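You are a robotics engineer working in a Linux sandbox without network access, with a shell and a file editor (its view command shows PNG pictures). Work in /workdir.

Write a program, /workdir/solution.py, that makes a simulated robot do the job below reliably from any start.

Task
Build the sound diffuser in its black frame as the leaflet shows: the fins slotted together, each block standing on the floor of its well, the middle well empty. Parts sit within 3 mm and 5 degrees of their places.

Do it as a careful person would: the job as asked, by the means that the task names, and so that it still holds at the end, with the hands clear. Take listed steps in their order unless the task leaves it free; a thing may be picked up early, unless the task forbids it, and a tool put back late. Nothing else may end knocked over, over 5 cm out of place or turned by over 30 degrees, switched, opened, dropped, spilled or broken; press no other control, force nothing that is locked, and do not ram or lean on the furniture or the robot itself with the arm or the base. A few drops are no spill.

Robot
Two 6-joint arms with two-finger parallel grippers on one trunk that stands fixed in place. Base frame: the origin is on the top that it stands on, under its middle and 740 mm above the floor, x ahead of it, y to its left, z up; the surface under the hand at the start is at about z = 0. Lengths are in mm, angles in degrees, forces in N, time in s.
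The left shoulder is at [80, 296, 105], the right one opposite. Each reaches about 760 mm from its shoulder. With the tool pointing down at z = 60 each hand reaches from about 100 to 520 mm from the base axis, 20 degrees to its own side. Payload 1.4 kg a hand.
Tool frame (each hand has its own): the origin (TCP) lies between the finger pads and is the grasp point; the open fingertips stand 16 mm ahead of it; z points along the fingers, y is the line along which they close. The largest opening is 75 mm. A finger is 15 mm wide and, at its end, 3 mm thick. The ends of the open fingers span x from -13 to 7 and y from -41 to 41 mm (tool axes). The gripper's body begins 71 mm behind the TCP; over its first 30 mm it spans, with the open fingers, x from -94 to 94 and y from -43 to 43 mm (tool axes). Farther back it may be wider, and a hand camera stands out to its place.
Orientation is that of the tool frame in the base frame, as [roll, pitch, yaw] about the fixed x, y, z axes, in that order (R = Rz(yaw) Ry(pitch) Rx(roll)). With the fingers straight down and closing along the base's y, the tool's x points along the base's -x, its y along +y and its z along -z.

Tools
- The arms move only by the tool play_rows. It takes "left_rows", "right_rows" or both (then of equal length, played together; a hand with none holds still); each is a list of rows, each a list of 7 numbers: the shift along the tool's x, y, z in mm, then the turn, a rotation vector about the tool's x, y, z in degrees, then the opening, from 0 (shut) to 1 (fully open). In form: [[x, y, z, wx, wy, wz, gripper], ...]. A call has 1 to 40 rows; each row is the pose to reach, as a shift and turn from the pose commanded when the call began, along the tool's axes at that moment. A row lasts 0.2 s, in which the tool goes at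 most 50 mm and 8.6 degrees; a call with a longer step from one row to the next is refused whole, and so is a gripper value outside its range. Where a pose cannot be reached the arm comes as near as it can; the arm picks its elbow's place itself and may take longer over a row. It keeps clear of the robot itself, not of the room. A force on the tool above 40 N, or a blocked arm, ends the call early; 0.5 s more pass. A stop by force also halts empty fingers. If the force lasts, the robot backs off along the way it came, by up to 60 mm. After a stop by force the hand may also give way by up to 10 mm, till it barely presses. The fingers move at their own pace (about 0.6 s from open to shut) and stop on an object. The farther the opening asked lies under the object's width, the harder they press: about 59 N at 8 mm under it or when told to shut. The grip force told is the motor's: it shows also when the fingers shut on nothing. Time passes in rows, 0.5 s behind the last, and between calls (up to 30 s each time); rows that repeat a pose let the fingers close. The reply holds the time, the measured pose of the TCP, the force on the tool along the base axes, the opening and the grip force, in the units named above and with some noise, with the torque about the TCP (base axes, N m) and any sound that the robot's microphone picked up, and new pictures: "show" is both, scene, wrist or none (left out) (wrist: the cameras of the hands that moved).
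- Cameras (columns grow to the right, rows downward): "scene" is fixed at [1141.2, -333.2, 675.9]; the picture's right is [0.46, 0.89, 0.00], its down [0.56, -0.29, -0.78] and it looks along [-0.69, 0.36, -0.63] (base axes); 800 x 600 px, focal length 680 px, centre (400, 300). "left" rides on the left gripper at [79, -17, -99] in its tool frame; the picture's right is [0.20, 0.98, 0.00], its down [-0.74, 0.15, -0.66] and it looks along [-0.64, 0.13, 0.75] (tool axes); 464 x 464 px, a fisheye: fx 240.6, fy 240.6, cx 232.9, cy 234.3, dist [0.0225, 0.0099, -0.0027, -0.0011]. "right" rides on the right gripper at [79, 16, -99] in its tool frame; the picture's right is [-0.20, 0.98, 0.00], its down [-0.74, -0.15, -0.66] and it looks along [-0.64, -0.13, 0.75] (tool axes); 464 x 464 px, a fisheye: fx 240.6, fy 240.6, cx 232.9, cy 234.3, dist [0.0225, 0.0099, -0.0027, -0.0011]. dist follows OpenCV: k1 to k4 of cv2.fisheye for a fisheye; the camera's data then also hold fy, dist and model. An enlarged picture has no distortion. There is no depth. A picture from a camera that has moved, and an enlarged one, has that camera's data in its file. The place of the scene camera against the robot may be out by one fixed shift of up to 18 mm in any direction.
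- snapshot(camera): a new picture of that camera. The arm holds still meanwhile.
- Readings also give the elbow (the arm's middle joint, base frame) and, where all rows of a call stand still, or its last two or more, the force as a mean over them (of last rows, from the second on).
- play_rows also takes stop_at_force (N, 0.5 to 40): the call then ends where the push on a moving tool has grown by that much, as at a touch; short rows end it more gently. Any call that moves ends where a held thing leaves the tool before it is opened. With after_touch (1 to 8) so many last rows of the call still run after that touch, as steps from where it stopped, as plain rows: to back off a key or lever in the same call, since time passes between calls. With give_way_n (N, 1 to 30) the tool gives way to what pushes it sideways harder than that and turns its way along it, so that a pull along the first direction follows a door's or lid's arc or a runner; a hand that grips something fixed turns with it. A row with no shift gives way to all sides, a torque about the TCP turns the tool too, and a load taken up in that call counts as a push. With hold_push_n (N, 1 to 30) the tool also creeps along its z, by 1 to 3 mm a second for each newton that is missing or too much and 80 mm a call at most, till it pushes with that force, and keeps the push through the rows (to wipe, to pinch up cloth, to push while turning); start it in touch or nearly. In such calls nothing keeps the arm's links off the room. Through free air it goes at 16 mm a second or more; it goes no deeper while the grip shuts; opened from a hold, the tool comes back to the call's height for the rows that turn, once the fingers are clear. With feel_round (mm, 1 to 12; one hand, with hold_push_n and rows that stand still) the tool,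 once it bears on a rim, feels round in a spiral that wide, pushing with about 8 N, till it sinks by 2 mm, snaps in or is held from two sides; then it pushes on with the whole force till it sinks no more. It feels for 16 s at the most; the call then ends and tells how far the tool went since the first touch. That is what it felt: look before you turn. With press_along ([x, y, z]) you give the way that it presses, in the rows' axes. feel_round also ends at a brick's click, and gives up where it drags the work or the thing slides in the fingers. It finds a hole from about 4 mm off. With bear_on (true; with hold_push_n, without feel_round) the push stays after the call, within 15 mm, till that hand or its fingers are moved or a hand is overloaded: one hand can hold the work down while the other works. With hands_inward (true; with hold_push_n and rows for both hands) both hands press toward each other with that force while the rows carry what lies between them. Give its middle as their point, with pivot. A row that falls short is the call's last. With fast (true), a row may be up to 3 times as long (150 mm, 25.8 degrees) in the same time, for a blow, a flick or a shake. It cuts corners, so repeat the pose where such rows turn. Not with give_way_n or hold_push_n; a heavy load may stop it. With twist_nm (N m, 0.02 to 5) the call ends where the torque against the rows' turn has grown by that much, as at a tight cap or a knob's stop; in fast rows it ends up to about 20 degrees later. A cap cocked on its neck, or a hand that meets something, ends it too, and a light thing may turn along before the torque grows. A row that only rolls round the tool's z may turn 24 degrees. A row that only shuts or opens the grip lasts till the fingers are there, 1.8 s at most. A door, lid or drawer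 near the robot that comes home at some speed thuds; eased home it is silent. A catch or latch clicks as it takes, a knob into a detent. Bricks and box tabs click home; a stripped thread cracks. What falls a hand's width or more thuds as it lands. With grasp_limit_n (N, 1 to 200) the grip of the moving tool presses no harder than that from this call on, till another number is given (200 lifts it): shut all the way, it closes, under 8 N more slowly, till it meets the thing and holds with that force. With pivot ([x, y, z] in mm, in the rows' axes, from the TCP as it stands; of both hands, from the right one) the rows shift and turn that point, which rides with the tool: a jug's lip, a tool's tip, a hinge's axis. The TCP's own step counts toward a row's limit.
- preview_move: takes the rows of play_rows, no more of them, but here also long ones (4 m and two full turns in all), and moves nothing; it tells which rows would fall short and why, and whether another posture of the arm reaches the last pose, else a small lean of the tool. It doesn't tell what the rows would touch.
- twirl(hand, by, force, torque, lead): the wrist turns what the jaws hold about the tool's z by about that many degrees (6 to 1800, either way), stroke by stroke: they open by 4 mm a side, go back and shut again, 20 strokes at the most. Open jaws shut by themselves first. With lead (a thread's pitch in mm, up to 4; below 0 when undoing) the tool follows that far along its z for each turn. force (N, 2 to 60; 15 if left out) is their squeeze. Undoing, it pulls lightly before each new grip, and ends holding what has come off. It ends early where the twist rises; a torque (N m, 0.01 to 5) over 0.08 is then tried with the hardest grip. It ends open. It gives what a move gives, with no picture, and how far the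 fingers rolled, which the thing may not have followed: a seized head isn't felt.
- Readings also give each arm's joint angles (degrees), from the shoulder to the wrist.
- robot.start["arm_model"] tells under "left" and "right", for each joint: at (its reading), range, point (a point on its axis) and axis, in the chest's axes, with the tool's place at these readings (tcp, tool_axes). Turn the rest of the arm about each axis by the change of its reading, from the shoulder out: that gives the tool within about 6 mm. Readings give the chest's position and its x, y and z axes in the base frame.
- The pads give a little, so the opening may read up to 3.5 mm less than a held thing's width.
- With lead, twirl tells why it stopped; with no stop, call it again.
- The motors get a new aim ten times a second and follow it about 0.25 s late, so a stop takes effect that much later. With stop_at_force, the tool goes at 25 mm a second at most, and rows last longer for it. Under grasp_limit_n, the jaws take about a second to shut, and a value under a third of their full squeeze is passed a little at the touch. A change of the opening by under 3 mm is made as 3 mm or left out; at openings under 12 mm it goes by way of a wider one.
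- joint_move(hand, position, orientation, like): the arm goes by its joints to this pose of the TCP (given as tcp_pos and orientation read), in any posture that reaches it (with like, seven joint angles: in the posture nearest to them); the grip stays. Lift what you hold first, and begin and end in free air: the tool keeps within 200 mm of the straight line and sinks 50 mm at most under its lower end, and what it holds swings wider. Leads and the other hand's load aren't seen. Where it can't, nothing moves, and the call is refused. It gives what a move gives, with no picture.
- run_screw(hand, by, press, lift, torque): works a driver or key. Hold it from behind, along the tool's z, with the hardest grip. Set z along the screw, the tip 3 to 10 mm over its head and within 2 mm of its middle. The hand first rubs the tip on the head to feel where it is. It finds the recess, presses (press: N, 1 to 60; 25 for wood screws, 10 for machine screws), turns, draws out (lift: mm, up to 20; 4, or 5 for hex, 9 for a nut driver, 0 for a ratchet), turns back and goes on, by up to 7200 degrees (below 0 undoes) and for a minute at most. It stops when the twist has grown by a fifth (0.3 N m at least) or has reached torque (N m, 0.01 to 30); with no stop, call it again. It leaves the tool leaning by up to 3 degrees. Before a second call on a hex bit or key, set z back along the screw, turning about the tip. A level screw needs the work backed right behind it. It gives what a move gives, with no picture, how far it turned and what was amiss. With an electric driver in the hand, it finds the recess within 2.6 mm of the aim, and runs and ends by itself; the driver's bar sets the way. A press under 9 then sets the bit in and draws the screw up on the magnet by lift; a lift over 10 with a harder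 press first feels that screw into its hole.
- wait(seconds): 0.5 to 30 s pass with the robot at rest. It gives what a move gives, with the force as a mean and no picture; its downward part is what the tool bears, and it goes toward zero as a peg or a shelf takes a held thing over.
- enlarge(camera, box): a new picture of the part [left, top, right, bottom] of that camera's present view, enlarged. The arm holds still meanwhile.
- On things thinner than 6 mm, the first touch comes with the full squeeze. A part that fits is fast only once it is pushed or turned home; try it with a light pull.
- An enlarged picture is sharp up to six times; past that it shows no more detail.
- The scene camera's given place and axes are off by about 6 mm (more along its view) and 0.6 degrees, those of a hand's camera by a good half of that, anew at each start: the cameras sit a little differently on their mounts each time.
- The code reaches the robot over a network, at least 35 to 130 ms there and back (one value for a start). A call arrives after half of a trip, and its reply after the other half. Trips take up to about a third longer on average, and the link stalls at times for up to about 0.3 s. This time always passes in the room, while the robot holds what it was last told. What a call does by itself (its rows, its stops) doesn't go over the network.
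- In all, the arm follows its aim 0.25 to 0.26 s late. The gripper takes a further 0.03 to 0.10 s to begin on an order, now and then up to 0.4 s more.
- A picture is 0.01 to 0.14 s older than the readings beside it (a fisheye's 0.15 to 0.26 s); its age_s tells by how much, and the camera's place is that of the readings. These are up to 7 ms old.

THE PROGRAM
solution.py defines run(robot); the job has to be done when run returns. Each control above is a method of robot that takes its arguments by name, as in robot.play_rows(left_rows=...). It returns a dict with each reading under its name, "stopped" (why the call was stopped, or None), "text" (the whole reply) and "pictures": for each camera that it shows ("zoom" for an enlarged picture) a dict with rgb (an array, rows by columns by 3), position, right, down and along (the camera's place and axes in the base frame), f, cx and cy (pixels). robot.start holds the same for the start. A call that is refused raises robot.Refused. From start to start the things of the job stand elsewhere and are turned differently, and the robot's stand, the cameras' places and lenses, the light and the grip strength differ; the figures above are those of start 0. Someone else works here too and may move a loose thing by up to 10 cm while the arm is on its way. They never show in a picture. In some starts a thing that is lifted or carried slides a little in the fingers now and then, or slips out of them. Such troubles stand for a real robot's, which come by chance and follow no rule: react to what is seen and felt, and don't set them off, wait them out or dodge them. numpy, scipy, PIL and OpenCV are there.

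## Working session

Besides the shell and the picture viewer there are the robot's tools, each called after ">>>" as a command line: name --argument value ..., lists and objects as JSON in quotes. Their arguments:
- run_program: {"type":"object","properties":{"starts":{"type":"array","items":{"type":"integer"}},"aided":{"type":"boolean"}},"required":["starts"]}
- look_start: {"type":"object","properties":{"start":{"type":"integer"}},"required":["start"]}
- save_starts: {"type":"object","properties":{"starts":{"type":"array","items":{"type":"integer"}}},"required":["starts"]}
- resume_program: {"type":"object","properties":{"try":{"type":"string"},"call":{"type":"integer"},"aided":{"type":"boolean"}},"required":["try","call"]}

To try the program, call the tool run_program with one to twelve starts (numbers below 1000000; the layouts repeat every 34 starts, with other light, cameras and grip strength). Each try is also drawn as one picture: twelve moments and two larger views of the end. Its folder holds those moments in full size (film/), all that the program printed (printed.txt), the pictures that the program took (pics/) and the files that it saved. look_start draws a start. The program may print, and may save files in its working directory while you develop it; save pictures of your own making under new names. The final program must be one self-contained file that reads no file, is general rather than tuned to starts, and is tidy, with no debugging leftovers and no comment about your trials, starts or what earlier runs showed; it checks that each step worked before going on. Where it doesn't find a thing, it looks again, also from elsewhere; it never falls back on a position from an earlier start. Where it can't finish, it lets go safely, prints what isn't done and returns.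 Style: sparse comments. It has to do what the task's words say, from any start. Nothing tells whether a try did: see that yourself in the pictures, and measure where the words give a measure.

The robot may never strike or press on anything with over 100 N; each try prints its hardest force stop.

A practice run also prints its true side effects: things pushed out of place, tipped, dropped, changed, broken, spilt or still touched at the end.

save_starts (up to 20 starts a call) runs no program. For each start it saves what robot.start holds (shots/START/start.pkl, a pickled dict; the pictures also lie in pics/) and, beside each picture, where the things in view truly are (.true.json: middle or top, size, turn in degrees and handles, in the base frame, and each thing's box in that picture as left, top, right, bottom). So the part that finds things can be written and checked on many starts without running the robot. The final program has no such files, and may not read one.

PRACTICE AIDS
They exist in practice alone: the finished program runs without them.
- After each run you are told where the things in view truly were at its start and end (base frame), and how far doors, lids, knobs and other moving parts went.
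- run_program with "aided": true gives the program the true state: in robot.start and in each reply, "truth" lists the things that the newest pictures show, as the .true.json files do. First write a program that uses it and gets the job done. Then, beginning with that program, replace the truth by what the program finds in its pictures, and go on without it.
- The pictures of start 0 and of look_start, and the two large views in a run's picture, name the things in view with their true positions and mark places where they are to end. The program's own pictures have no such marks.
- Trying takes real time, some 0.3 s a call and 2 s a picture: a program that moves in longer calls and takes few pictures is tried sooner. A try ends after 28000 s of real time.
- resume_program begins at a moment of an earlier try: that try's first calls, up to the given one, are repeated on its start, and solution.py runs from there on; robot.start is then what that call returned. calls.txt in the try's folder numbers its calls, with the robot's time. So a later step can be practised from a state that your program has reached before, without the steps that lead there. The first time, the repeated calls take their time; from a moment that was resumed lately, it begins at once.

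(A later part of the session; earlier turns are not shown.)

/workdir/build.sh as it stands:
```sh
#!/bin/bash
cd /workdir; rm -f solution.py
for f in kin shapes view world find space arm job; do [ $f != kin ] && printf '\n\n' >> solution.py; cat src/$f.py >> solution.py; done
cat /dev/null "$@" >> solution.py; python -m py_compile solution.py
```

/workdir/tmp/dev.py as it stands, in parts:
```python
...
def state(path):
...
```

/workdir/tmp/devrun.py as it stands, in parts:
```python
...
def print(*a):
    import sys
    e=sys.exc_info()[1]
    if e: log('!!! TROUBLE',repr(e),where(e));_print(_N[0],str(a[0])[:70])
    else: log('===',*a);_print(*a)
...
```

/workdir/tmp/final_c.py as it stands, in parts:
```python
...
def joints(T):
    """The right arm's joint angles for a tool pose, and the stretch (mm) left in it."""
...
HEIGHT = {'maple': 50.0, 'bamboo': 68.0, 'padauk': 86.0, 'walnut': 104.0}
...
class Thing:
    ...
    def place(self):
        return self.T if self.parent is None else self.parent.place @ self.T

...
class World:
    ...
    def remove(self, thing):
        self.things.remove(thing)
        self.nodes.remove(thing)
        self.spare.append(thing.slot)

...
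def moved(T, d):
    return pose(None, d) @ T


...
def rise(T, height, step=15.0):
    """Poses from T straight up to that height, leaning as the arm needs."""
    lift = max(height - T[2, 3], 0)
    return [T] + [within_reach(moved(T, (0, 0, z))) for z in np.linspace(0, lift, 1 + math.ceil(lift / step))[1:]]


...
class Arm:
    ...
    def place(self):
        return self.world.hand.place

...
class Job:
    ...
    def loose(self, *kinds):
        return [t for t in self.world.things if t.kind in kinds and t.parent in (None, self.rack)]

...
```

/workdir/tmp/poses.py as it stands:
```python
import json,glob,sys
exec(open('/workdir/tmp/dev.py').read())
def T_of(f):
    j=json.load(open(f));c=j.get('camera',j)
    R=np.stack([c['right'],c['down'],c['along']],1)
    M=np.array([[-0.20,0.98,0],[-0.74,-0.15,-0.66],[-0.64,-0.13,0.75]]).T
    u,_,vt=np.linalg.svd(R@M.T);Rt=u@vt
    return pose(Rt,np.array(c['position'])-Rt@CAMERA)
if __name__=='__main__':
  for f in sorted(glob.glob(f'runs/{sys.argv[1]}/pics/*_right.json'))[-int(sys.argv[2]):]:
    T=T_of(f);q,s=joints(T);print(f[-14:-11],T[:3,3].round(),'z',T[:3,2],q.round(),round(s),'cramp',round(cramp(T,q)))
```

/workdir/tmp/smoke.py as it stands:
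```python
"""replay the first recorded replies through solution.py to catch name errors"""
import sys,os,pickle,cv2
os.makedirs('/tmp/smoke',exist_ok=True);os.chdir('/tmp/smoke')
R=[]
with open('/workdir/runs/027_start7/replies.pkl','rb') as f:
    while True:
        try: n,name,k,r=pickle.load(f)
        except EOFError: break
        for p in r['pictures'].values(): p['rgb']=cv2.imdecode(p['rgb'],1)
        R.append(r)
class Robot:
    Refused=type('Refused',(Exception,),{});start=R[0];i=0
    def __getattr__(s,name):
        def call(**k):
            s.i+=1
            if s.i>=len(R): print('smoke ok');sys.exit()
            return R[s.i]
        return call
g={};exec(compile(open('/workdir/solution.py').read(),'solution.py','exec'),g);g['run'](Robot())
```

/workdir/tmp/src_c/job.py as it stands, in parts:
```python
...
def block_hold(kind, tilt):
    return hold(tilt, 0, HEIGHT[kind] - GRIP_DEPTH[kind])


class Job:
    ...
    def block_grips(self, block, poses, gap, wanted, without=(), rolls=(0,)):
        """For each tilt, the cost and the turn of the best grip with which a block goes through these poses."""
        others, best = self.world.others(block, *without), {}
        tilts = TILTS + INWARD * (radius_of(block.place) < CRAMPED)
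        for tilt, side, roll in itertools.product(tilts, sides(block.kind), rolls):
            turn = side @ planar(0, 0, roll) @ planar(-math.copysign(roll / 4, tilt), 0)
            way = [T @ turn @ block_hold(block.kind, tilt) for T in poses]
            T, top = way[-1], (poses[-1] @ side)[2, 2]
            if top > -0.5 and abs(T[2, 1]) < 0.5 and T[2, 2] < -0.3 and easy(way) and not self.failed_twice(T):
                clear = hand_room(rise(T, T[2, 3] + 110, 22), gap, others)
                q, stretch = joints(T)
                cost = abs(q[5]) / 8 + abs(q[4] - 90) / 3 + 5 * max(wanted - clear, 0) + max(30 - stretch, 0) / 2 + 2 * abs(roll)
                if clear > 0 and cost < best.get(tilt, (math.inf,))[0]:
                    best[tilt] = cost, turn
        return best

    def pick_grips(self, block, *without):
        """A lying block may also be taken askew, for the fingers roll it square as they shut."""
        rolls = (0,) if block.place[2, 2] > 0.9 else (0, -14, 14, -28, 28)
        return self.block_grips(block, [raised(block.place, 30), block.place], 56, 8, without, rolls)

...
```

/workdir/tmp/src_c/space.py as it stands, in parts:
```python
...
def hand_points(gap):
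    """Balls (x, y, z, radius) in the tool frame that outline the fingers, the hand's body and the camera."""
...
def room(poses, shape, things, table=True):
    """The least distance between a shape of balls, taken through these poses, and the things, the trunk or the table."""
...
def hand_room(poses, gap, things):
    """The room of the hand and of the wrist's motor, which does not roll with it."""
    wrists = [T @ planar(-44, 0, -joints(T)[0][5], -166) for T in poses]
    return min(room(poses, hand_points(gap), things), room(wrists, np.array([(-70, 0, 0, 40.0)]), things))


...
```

View /workdir/runs/079_start261/film.png

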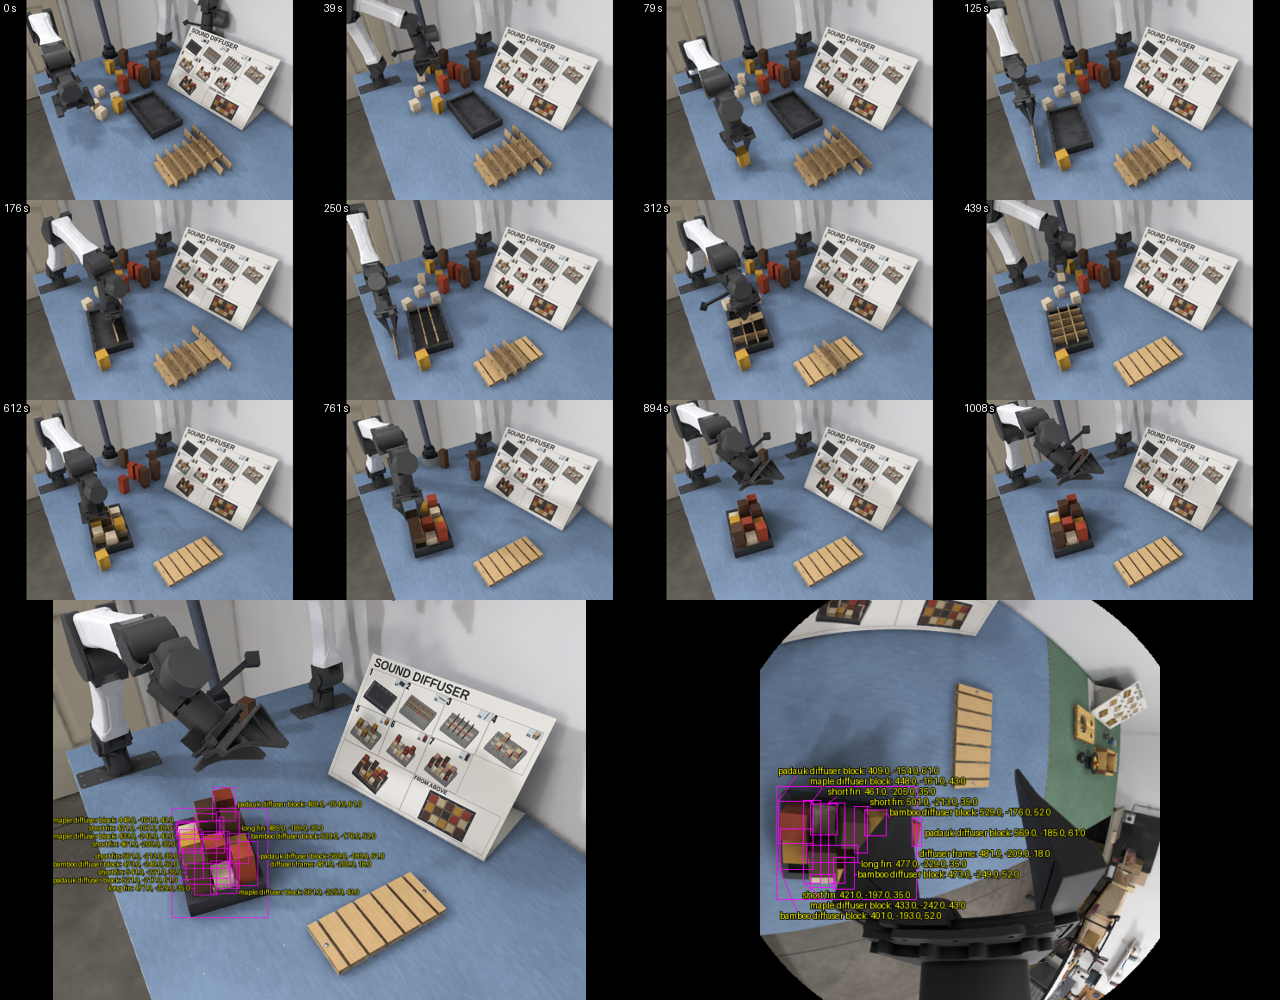

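```bash
cd /workdir; ls runs/079_start261 runs/079_start261/film; python tmp/poses.py 079_start261 40 | head -24; cat tmp/ends.py
```

```text
runs/079_start261:
calls.txt
film
film.png
pics
printed.txt
solution.py

runs/079_start261/film:
00_0s.png
01_39s.png
02_79s.png
03_125s.png
04_176s.png
05_250s.png
06_312s.png
07_439s.png
08_612s.png
09_761s.png
10_894s.png
11_1008s.png
406 [ 404. -144.  199.] z [ 0.37 -0.03 -0.93] [ 26.  17.  68.  77. 101.  33.] 56 cramp 149
408 [ 404. -145.  144.] z [ 0.29 -0.06 -0.95] [ 25.  19.  78.  70. 100.  32.] 78 cramp 168
410 [ 408. -150.  105.] z [ 0.31 -0.05 -0.95] [ 24.  17.  88.  59. 100.  31.] 105 cramp 185
414 [ 408. -148.  146.] z [ 0.32 -0.05 -0.95] [ 24.  17.  79.  67. 100.  31.] 82 cramp 172
416 [296.  68. 144.] z [ 0.02  0.52 -0.85] [ 54.  19.  80.  54.  73. -38.] 84 cramp 185
422 [ 551. -267.  190.] z [ 0.51 -0.13 -0.85] [  6.  36.  44.  69. 101.  12.] 18 cramp 93
424 [ 550. -268.  160.] z [ 0.53 -0.13 -0.84] [  6.  31.  60.  58. 101.  12.] 41 cramp 146
426 [ 548. -262.  124.] z [ 0.55 -0.13 -0.82] [  7.  28.  74.  45. 102.  13.] 70 cramp 183
430 [ 547. -262.  167.] z [ 0.56 -0.13 -0.82] [  7.  29.  63.  55. 101.  13.] 47 cramp 155
432 [270. 144. 149.] z [-0.    0.45 -0.89] [ 64.  38.  50.  68.  78. -35.] 25 cramp 113
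437 [ 484. -160.  213.] z [ 0.49 -0.09 -0.87] [ 21.  29.  49.  76. 105.  27.] 24 cramp 105
439 [ 474. -161.  160.] z [ 0.57 -0.12 -0.81] [ 24.  17.  80.  52. 110.  27.] 84 cramp 186
442 [ 484. -164.  118.] z [ 0.48 -0.1  -0.87] [ 21.  24.  79.  52. 106.  26.] 81 cramp 185
446 [ 485. -161.  159.] z [ 0.48 -0.1  -0.87] [ 21.  25.  67.  62. 105.  26.] 55 cramp 160
448 [171. 179. 151.] z [ 0.29  0.56 -0.77] [ 80.  24.  76.  43. 101.  10.] 73 cramp 85
453 [ 436. -198.  217.] z [ 0.61 -0.14 -0.78] [ 21.   6.  82.  59. 110.  24.] 88 cramp 182
455 [ 447. -214.  167.] z [ 0.53 -0.01 -0.85] [13.  8. 90. 52. 98. 22.] 109 cramp 192
457 [ 437. -197.  124.] z [ 0.62 -0.13 -0.77] [ 21.   4. 106.  36. 110.  24.] 159 cramp 199
462 [ 437. -198.  165.] z [ 0.63 -0.13 -0.77] [ 21.   3.  98.  44. 110.  24.] 132 cramp 198
467 [ 339. -198.  269.] z [ 0.35  0.44 -0.83] [-2. -9. 90. 77. 63. 71.] 110 cramp 159
469 [319. -41. 324.] z [ 0.28  0.51 -0.81] [30.  1. 69. 78. 72. 96.] 59 cramp 150
471 [529. -97. 255.] z [ 0.54  0.48 -0.69] [12. 22. 67. 49. 69. 84.] 55 cramp 168
476 [ 338. -198.  270.] z [ 0.35  0.44 -0.83] [-2. -9. 90. 77. 63. 70.] 109 cramp 158
478 [319. -41. 324.] z [ 0.28  0.52 -0.81] [31.  1. 69. 78. 73. 96.] 59 cramp 150
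"""ends.py RUN: crops of the last film frame of each start -> tmp/a.jpg"""
import sys,glob,cv2,numpy as np
ims=[]
for d in sorted(glob.glob(f'/workdir/runs/{sys.argv[1]}_start*')):
    im=cv2.imread(sorted(glob.glob(d+'/film/*.png'))[-1])
    c=cv2.resize((255*(im[140:300,245:425]/255.)**.65).astype(np.uint8),None,fx=2,fy=2,interpolation=cv2.INTER_CUBIC)
    cv2.putText(c,d.split('start')[-1],(5,20),0,.6,(0,255,255),2);ims.append(c)
while len(ims)%4: ims.append(0*ims[0])
cv2.imwrite('/workdir/tmp/a.jpg',np.vstack([np.hstack(ims[i:i+4]) for i in range(0,len(ims),4)]))
```

```bash
cd /workdir && python - <<'E'
import cv2,numpy as np
ims=[cv2.imread(f'runs/079_start261/film/{f}.png') for f in ('00_0s','07_439s','08_612s','09_761s')]
print(ims[0].shape)
cv2.imwrite('tmp/a.jpg',np.vstack([np.hstack([cv2.resize((255*(i[60:300,200:480]/255.)**.7).astype(np.uint8),None,fx=2,fy=2,interpolation=cv2.INTER_CUBIC) for i in ims[k:k+2]]) for k in (0,2)]))
E
ls runs/079_start261/pics | head -5; ls runs/079_start261/pics | tail -4; python - <<'E'
exec(open('/workdir/tmp/dev.py').read())
for d in sorted(glob.glob('runs/0*_start*')):
    n=int(d.split('start')[1])
    if n%34==23 and glob.glob(d+'/state00*.pkl'):
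        p=sorted(glob.glob(d+'/state0*.pkl'))[0][5:]
        try: j=state(p);print(p,[t.place[:2,3].round() for t in j.loose('walnut')])
        except Exception as e: print(p,e)
E
```

```text
(400, 640, 3)
000_left.json
000_left.png
000_right.json
000_right.png
000_scene.json
526_right.json
526_right.png
528_right.json
528_right.png
038_start125/state009.pkl [array([281.,  68.]), array([254., 143.]), array([161., 177.]), array([69., 53.])]
045_start159/state009.pkl [array([282.,  67.]), array([254., 142.]), array([162., 177.]), array([69., 52.])]
048_start125/state009.pkl [array([282.,  67.]), array([254., 142.]), array([162., 177.]), array([69., 52.])]
051_start193/state009.pkl [array([282.,  67.]), array([254., 143.]), array([69., 53.]), array([162., 177.])]
060_start125/state009.pkl [array([281.,  67.]), array([254., 142.]), array([161., 177.]), array([69., 52.])]
```

View /workdir/tmp/a.jpg

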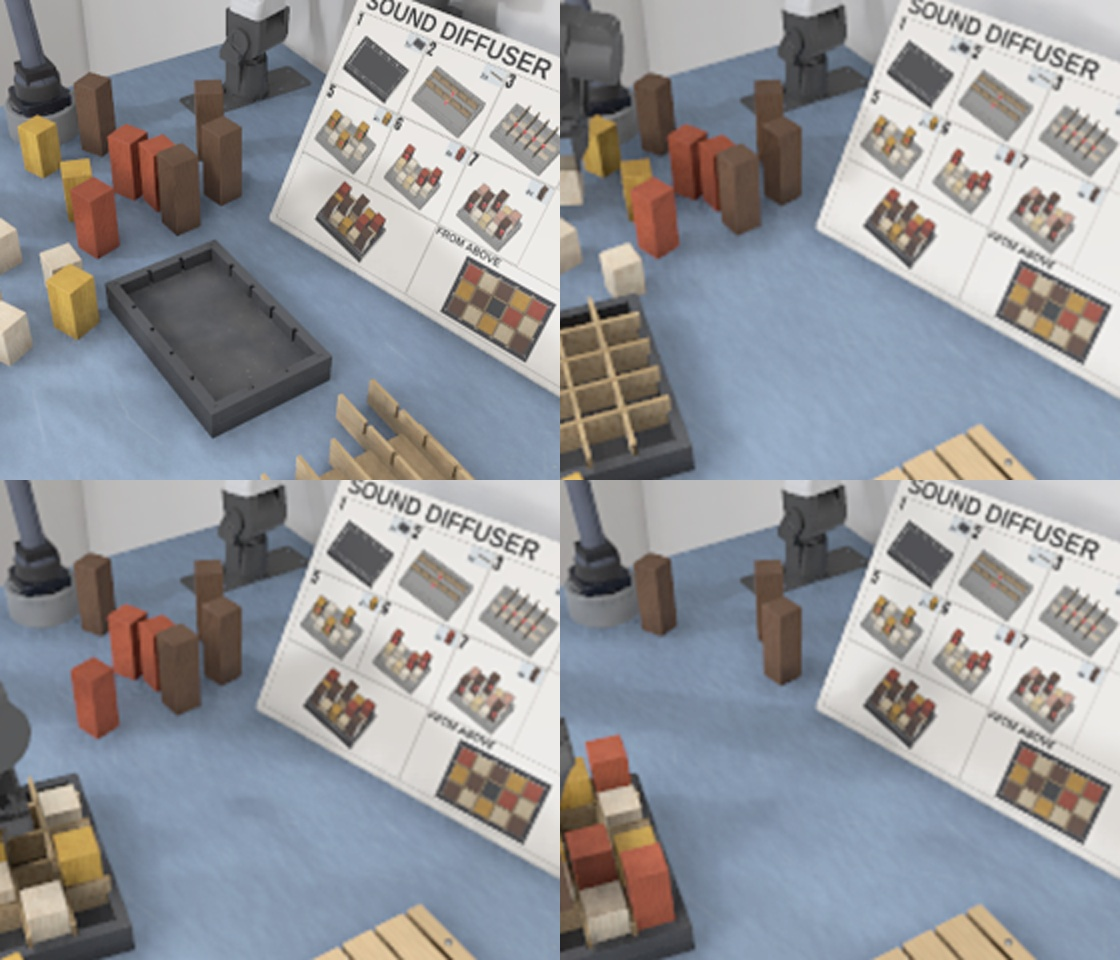

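```bash
cd /workdir && cat > tmp/t143.py <<'E'
__name__='x';exec(open('/workdir/tmp/mock.py').read())
job=state('051_start193/state009.pkl');b=min(job.loose('walnut'),key=lambda b:b.place[0,3])
for o in job.loose(*HEIGHT):
    if o is not b: job.world.remove(o)
for d in ((0,0),(-5,0),(5,0),(0,-8),(0,8)):
    T=b.T;b.T=moved(T,(*d,0));p=job.pick_grips(b);out=[]
    for t,(c,turn) in p.items():
        G=b.place@turn@block_hold('walnut',t);out.append((t,round(c),round(room(rise(G,G[2,3]+110,22),hand_points(56),[],False))))
    print(d,out);b.T=T
E
python tmp/t143.py; cp tmp/src_b/space.py src/space.py; python - <<'E'
p='/workdir/src/job.py';s=open(p).read()
old='''                clear = hand_room(rise(T, T[2, 3] + 110, 22), gap, others)
                q, stretch = joints(T)
                cost = abs(q[5]) / 8 + abs(q[4] - 90) / 3 + 5 * max(wanted - clear, 0) + max(30 - stretch, 0) / 2 + 2 * abs(roll)
'''
new='''                up = rise(T, T[2, 3] + 110, 22)
                clear, from_body = hand_room(up, gap, others), room(up, hand_points(gap), (), False)
                q, stretch = joints(T)
                cost = (abs(q[5]) / 8 + abs(q[4] - 90) / 3 + max(30 - stretch, 0) / 2 + 2 * abs(roll) +
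                        5 * max(wanted - clear, 0) + 3 * max(20 - from_body, 0))
'''
assert old in s
open(p,'w').write(s.replace(old,new))
E
echo NEW; python tmp/t143.py; python - <<'E'
import glob
L={}
for f in sorted(glob.glob('/workdir/runs/0*_start*/state009.pkl')):
    if int(f.split('/')[-2][:3])>=45 : L[int(f.split('start')[1].split('/')[0])%34]=f[len('/workdir/'):]
print(len(L),sorted(set(range(34))-set(L)));open('/workdir/tmp/layouts.txt','w').write('\n'.join(L[k] for k in sorted(L))+'\n')
E
```

```text
(0, 0) []
(-5, 0) []
(5, 0) [(5, 4, 11), (10, 5, 17), (15, 7, 20), (20, 8, 23), (25, 9, 22), (30, 10, 22), (35, 11, 22), (40, 12, 22), (45, 13, 23), (50, 15, 22), (55, 16, 22), (60, 17, 22), (65, 18, 23), (70, 19, 23)]
(0, -8) []
(0, 8) [(5, 4, 12), (10, 5, 17), (15, 6, 20), (20, 7, 22), (25, 8, 22), (30, 10, 22), (35, 11, 22), (40, 12, 22), (45, 13, 22), (50, 14, 22), (55, 15, 22), (60, 16, 22), (65, 17, 22)]
NEW
(0, 0) [(5, 46, 7), (10, 28, 13), (15, 19, 16), (20, 13, 18), (25, 14, 18), (30, 15, 18), (35, 16, 18), (40, 18, 18), (45, 19, 18), (50, 20, 18), (55, 21, 18), (60, 22, 18), (65, 22, 19), (70, 22, 19)]
(-5, 0) [(5, 76, 4), (10, 40, 9), (15, 32, 11), (20, 26, 14), (25, 26, 14), (30, 28, 14), (35, 29, 14), (40, 30, 14), (45, 32, 14), (50, 33, 14), (55, 34, 14), (60, 35, 14), (65, 35, 14), (70, 36, 14)]
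(5, 0) [(5, 31, 11), (10, 16, 17), (15, 7, 20), (20, 8, 23), (25, 9, 22), (30, 10, 22), (35, 11, 22), (40, 12, 22), (45, 13, 23), (50, 15, 22), (55, 16, 22), (60, 17, 22), (65, 18, 23), (70, 19, 23)]
(0, -8) [(5, 80, 3), (10, 39, 9), (15, 30, 12), (20, 25, 14), (25, 26, 14), (30, 27, 14), (35, 28, 14), (40, 30, 14), (45, 31, 14), (50, 32, 14), (55, 33, 14), (60, 32, 15), (65, 29, 16), (70, 29, 16)]
(0, 8) [(5, 28, 12), (10, 15, 17), (15, 7, 20), (20, 7, 22), (25, 8, 22), (30, 10, 22), (35, 11, 22), (40, 12, 22), (45, 13, 22), (50, 14, 22), (55, 15, 22), (60, 16, 22), (65, 17, 22), (70, 18, 21)]
32 [8, 31]
```

```bash
cd /workdir; export OMP_NUM_THREADS=1 OPENBLAS_NUM_THREADS=1; (python tmp/mock.py $(sed -n '1~2p' tmp/layouts.txt) > tmp/m1.out 2>&1 &  python tmp/mock.py $(sed -n '2~2p' tmp/layouts.txt) > tmp/m2.out 2>&1; wait); cat tmp/m1.out tmp/m2.out; ./build.sh && python tmp/smoke.py && diff tmp/final_b.py solution.py
```

```text
061_start204/state009.pkl ok 254 651 cpu 18 [2. 6.]
061_start206/state009.pkl ok 262 673 cpu 21 [ 1. 22.]
061_start208/state009.pkl ok 253 633 cpu 16 [ 2. 11.]
061_start210/state009.pkl ok 269 665 cpu 23 [2. 2.]
061_start213/state009.pkl ok 269 680 cpu 24 [2. 7.]
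067_start215/state009.pkl ok 261 672 cpu 21 [ 2. 16.]
067_start217/state009.pkl ok 253 639 cpu 17 [2. 7.]
067_start219/state009.pkl ok 261 651 cpu 22 [2. 6.]
067_start221/state009.pkl ok 262 666 cpu 23 [1. 4.]
067_start223/state009.pkl ok 253 641 cpu 16 [ 1. 12.]
067_start225/state009.pkl ok 261 653 cpu 21 [2. 9.]
060_start125/state009.pkl ok 270 689 cpu 27 [2. 3.]
060_start127/state009.pkl ok 255 650 cpu 18 [ 2. 23.]
072_start231/state009.pkl ok 261 661 cpu 21 [2. 1.]
072_start233/state009.pkl ok 269 679 cpu 25 [ 2. 14.]
061_start202/state009.pkl ok 269 671 cpu 25 [2. 0.]
061_start205/state009.pkl ok 253 645 cpu 17 [2. 0.]
061_start207/state009.pkl ok 262 665 cpu 21 [1. 0.]
061_start209/state009.pkl ok 269 683 cpu 24 [2. 0.]
061_start211/state009.pkl ok 261 661 cpu 20 [ 2. 10.]
061_start214/state009.pkl ok 272 699 cpu 26 [2. 3.]
067_start216/state009.pkl ok 253 655 cpu 16 [1. 0.]
076_start14/state009.pkl ok 269 692 cpu 27 [1. 4.]
067_start220/state009.pkl ok 261 669 cpu 22 [ 2. 11.]
067_start222/state009.pkl ok 262 657 cpu 21 [2. 7.]
067_start224/state009.pkl ok 261 661 cpu 20 [1. 5.]
067_start226/state009.pkl ok 253 646 cpu 16 [ 2. 13.]
060_start126/state009.pkl ok 253 635 cpu 17 [2. 8.]
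060_start128/state009.pkl ok 261 660 cpu 20 [2. 0.]
072_start232/state009.pkl ok 262 669 cpu 22 [ 1. 10.]
072_start234/state009.pkl ok 254 642 cpu 17 [1. 0.]
061_start203/state009.pkl ok 277 705 cpu 30 [2. 0.]
smoke ok
818a819
> MIDDLE = np.array([330.0, -150, 0])
824a826,829
> class Unreachable(Trouble):
>     """The arm does not get to a pose."""
> 
> 
949c954
<                 raise Trouble(reply['stopped'] or 'the arm fell short')
---
>                 raise Trouble(reply['stopped']) if reply['stopped'] else Unreachable('the arm fell short')
974c979
<             raise Trouble('a pose is out of reach')
---
>             raise Unreachable('a pose is out of reach')
993c998,1005
<         self.run([self.posture(T) for T in rise(self.place, self.place[2, 3] + mm)[1:]], learn=0)
---
>         """Raise the hand straight up or, where the robot's own body is in the way, on a slant toward the table's middle."""
>         for slant in (0, 0.4, 1.5):
>             start = self.place
>             away = (MIDDLE - start[:3, 3]) * (1, 1, 0)
>             way = [moved(T, min(slant * (T - start)[2, 3], 25) * away / np.linalg.norm(away)) for T in rise(start, start[2, 3] + mm)[1:]]
>             with contextlib.suppress(Unreachable):
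>                 return self.run([self.posture(T) for T in way], learn=0)
>         raise Trouble('the hand cannot be raised')
1355c1367,1368
<                 clear = hand_room(rise(T, T[2, 3] + 110, 22), gap, others)
---
>                 up = rise(T, T[2, 3] + 110, 22)
>                 clear, from_body = hand_room(up, gap, others), room(up, hand_points(gap), (), False)
1357c1370,1371
<                 cost = abs(q[5]) / 8 + abs(q[4] - 90) / 3 + 5 * max(wanted - clear, 0) + max(30 - stretch, 0) / 2 + 2 * abs(roll)
---
>                 cost = (abs(q[5]) / 8 + abs(q[4] - 90) / 3 + max(30 - stretch, 0) / 2 + 2 * abs(roll) +
>                         5 * max(wanted - clear, 0) + 3 * max(20 - from_body, 0))
```

```bash
cd /workdir && cp solution.py tmp/final_d.py && rm -rf tmp/src_d && cp -r src tmp/src_d && python tmp/ends.py 079 && cp tmp/a.jpg tmp/ends079.jpg
```

```text
(no output)
```

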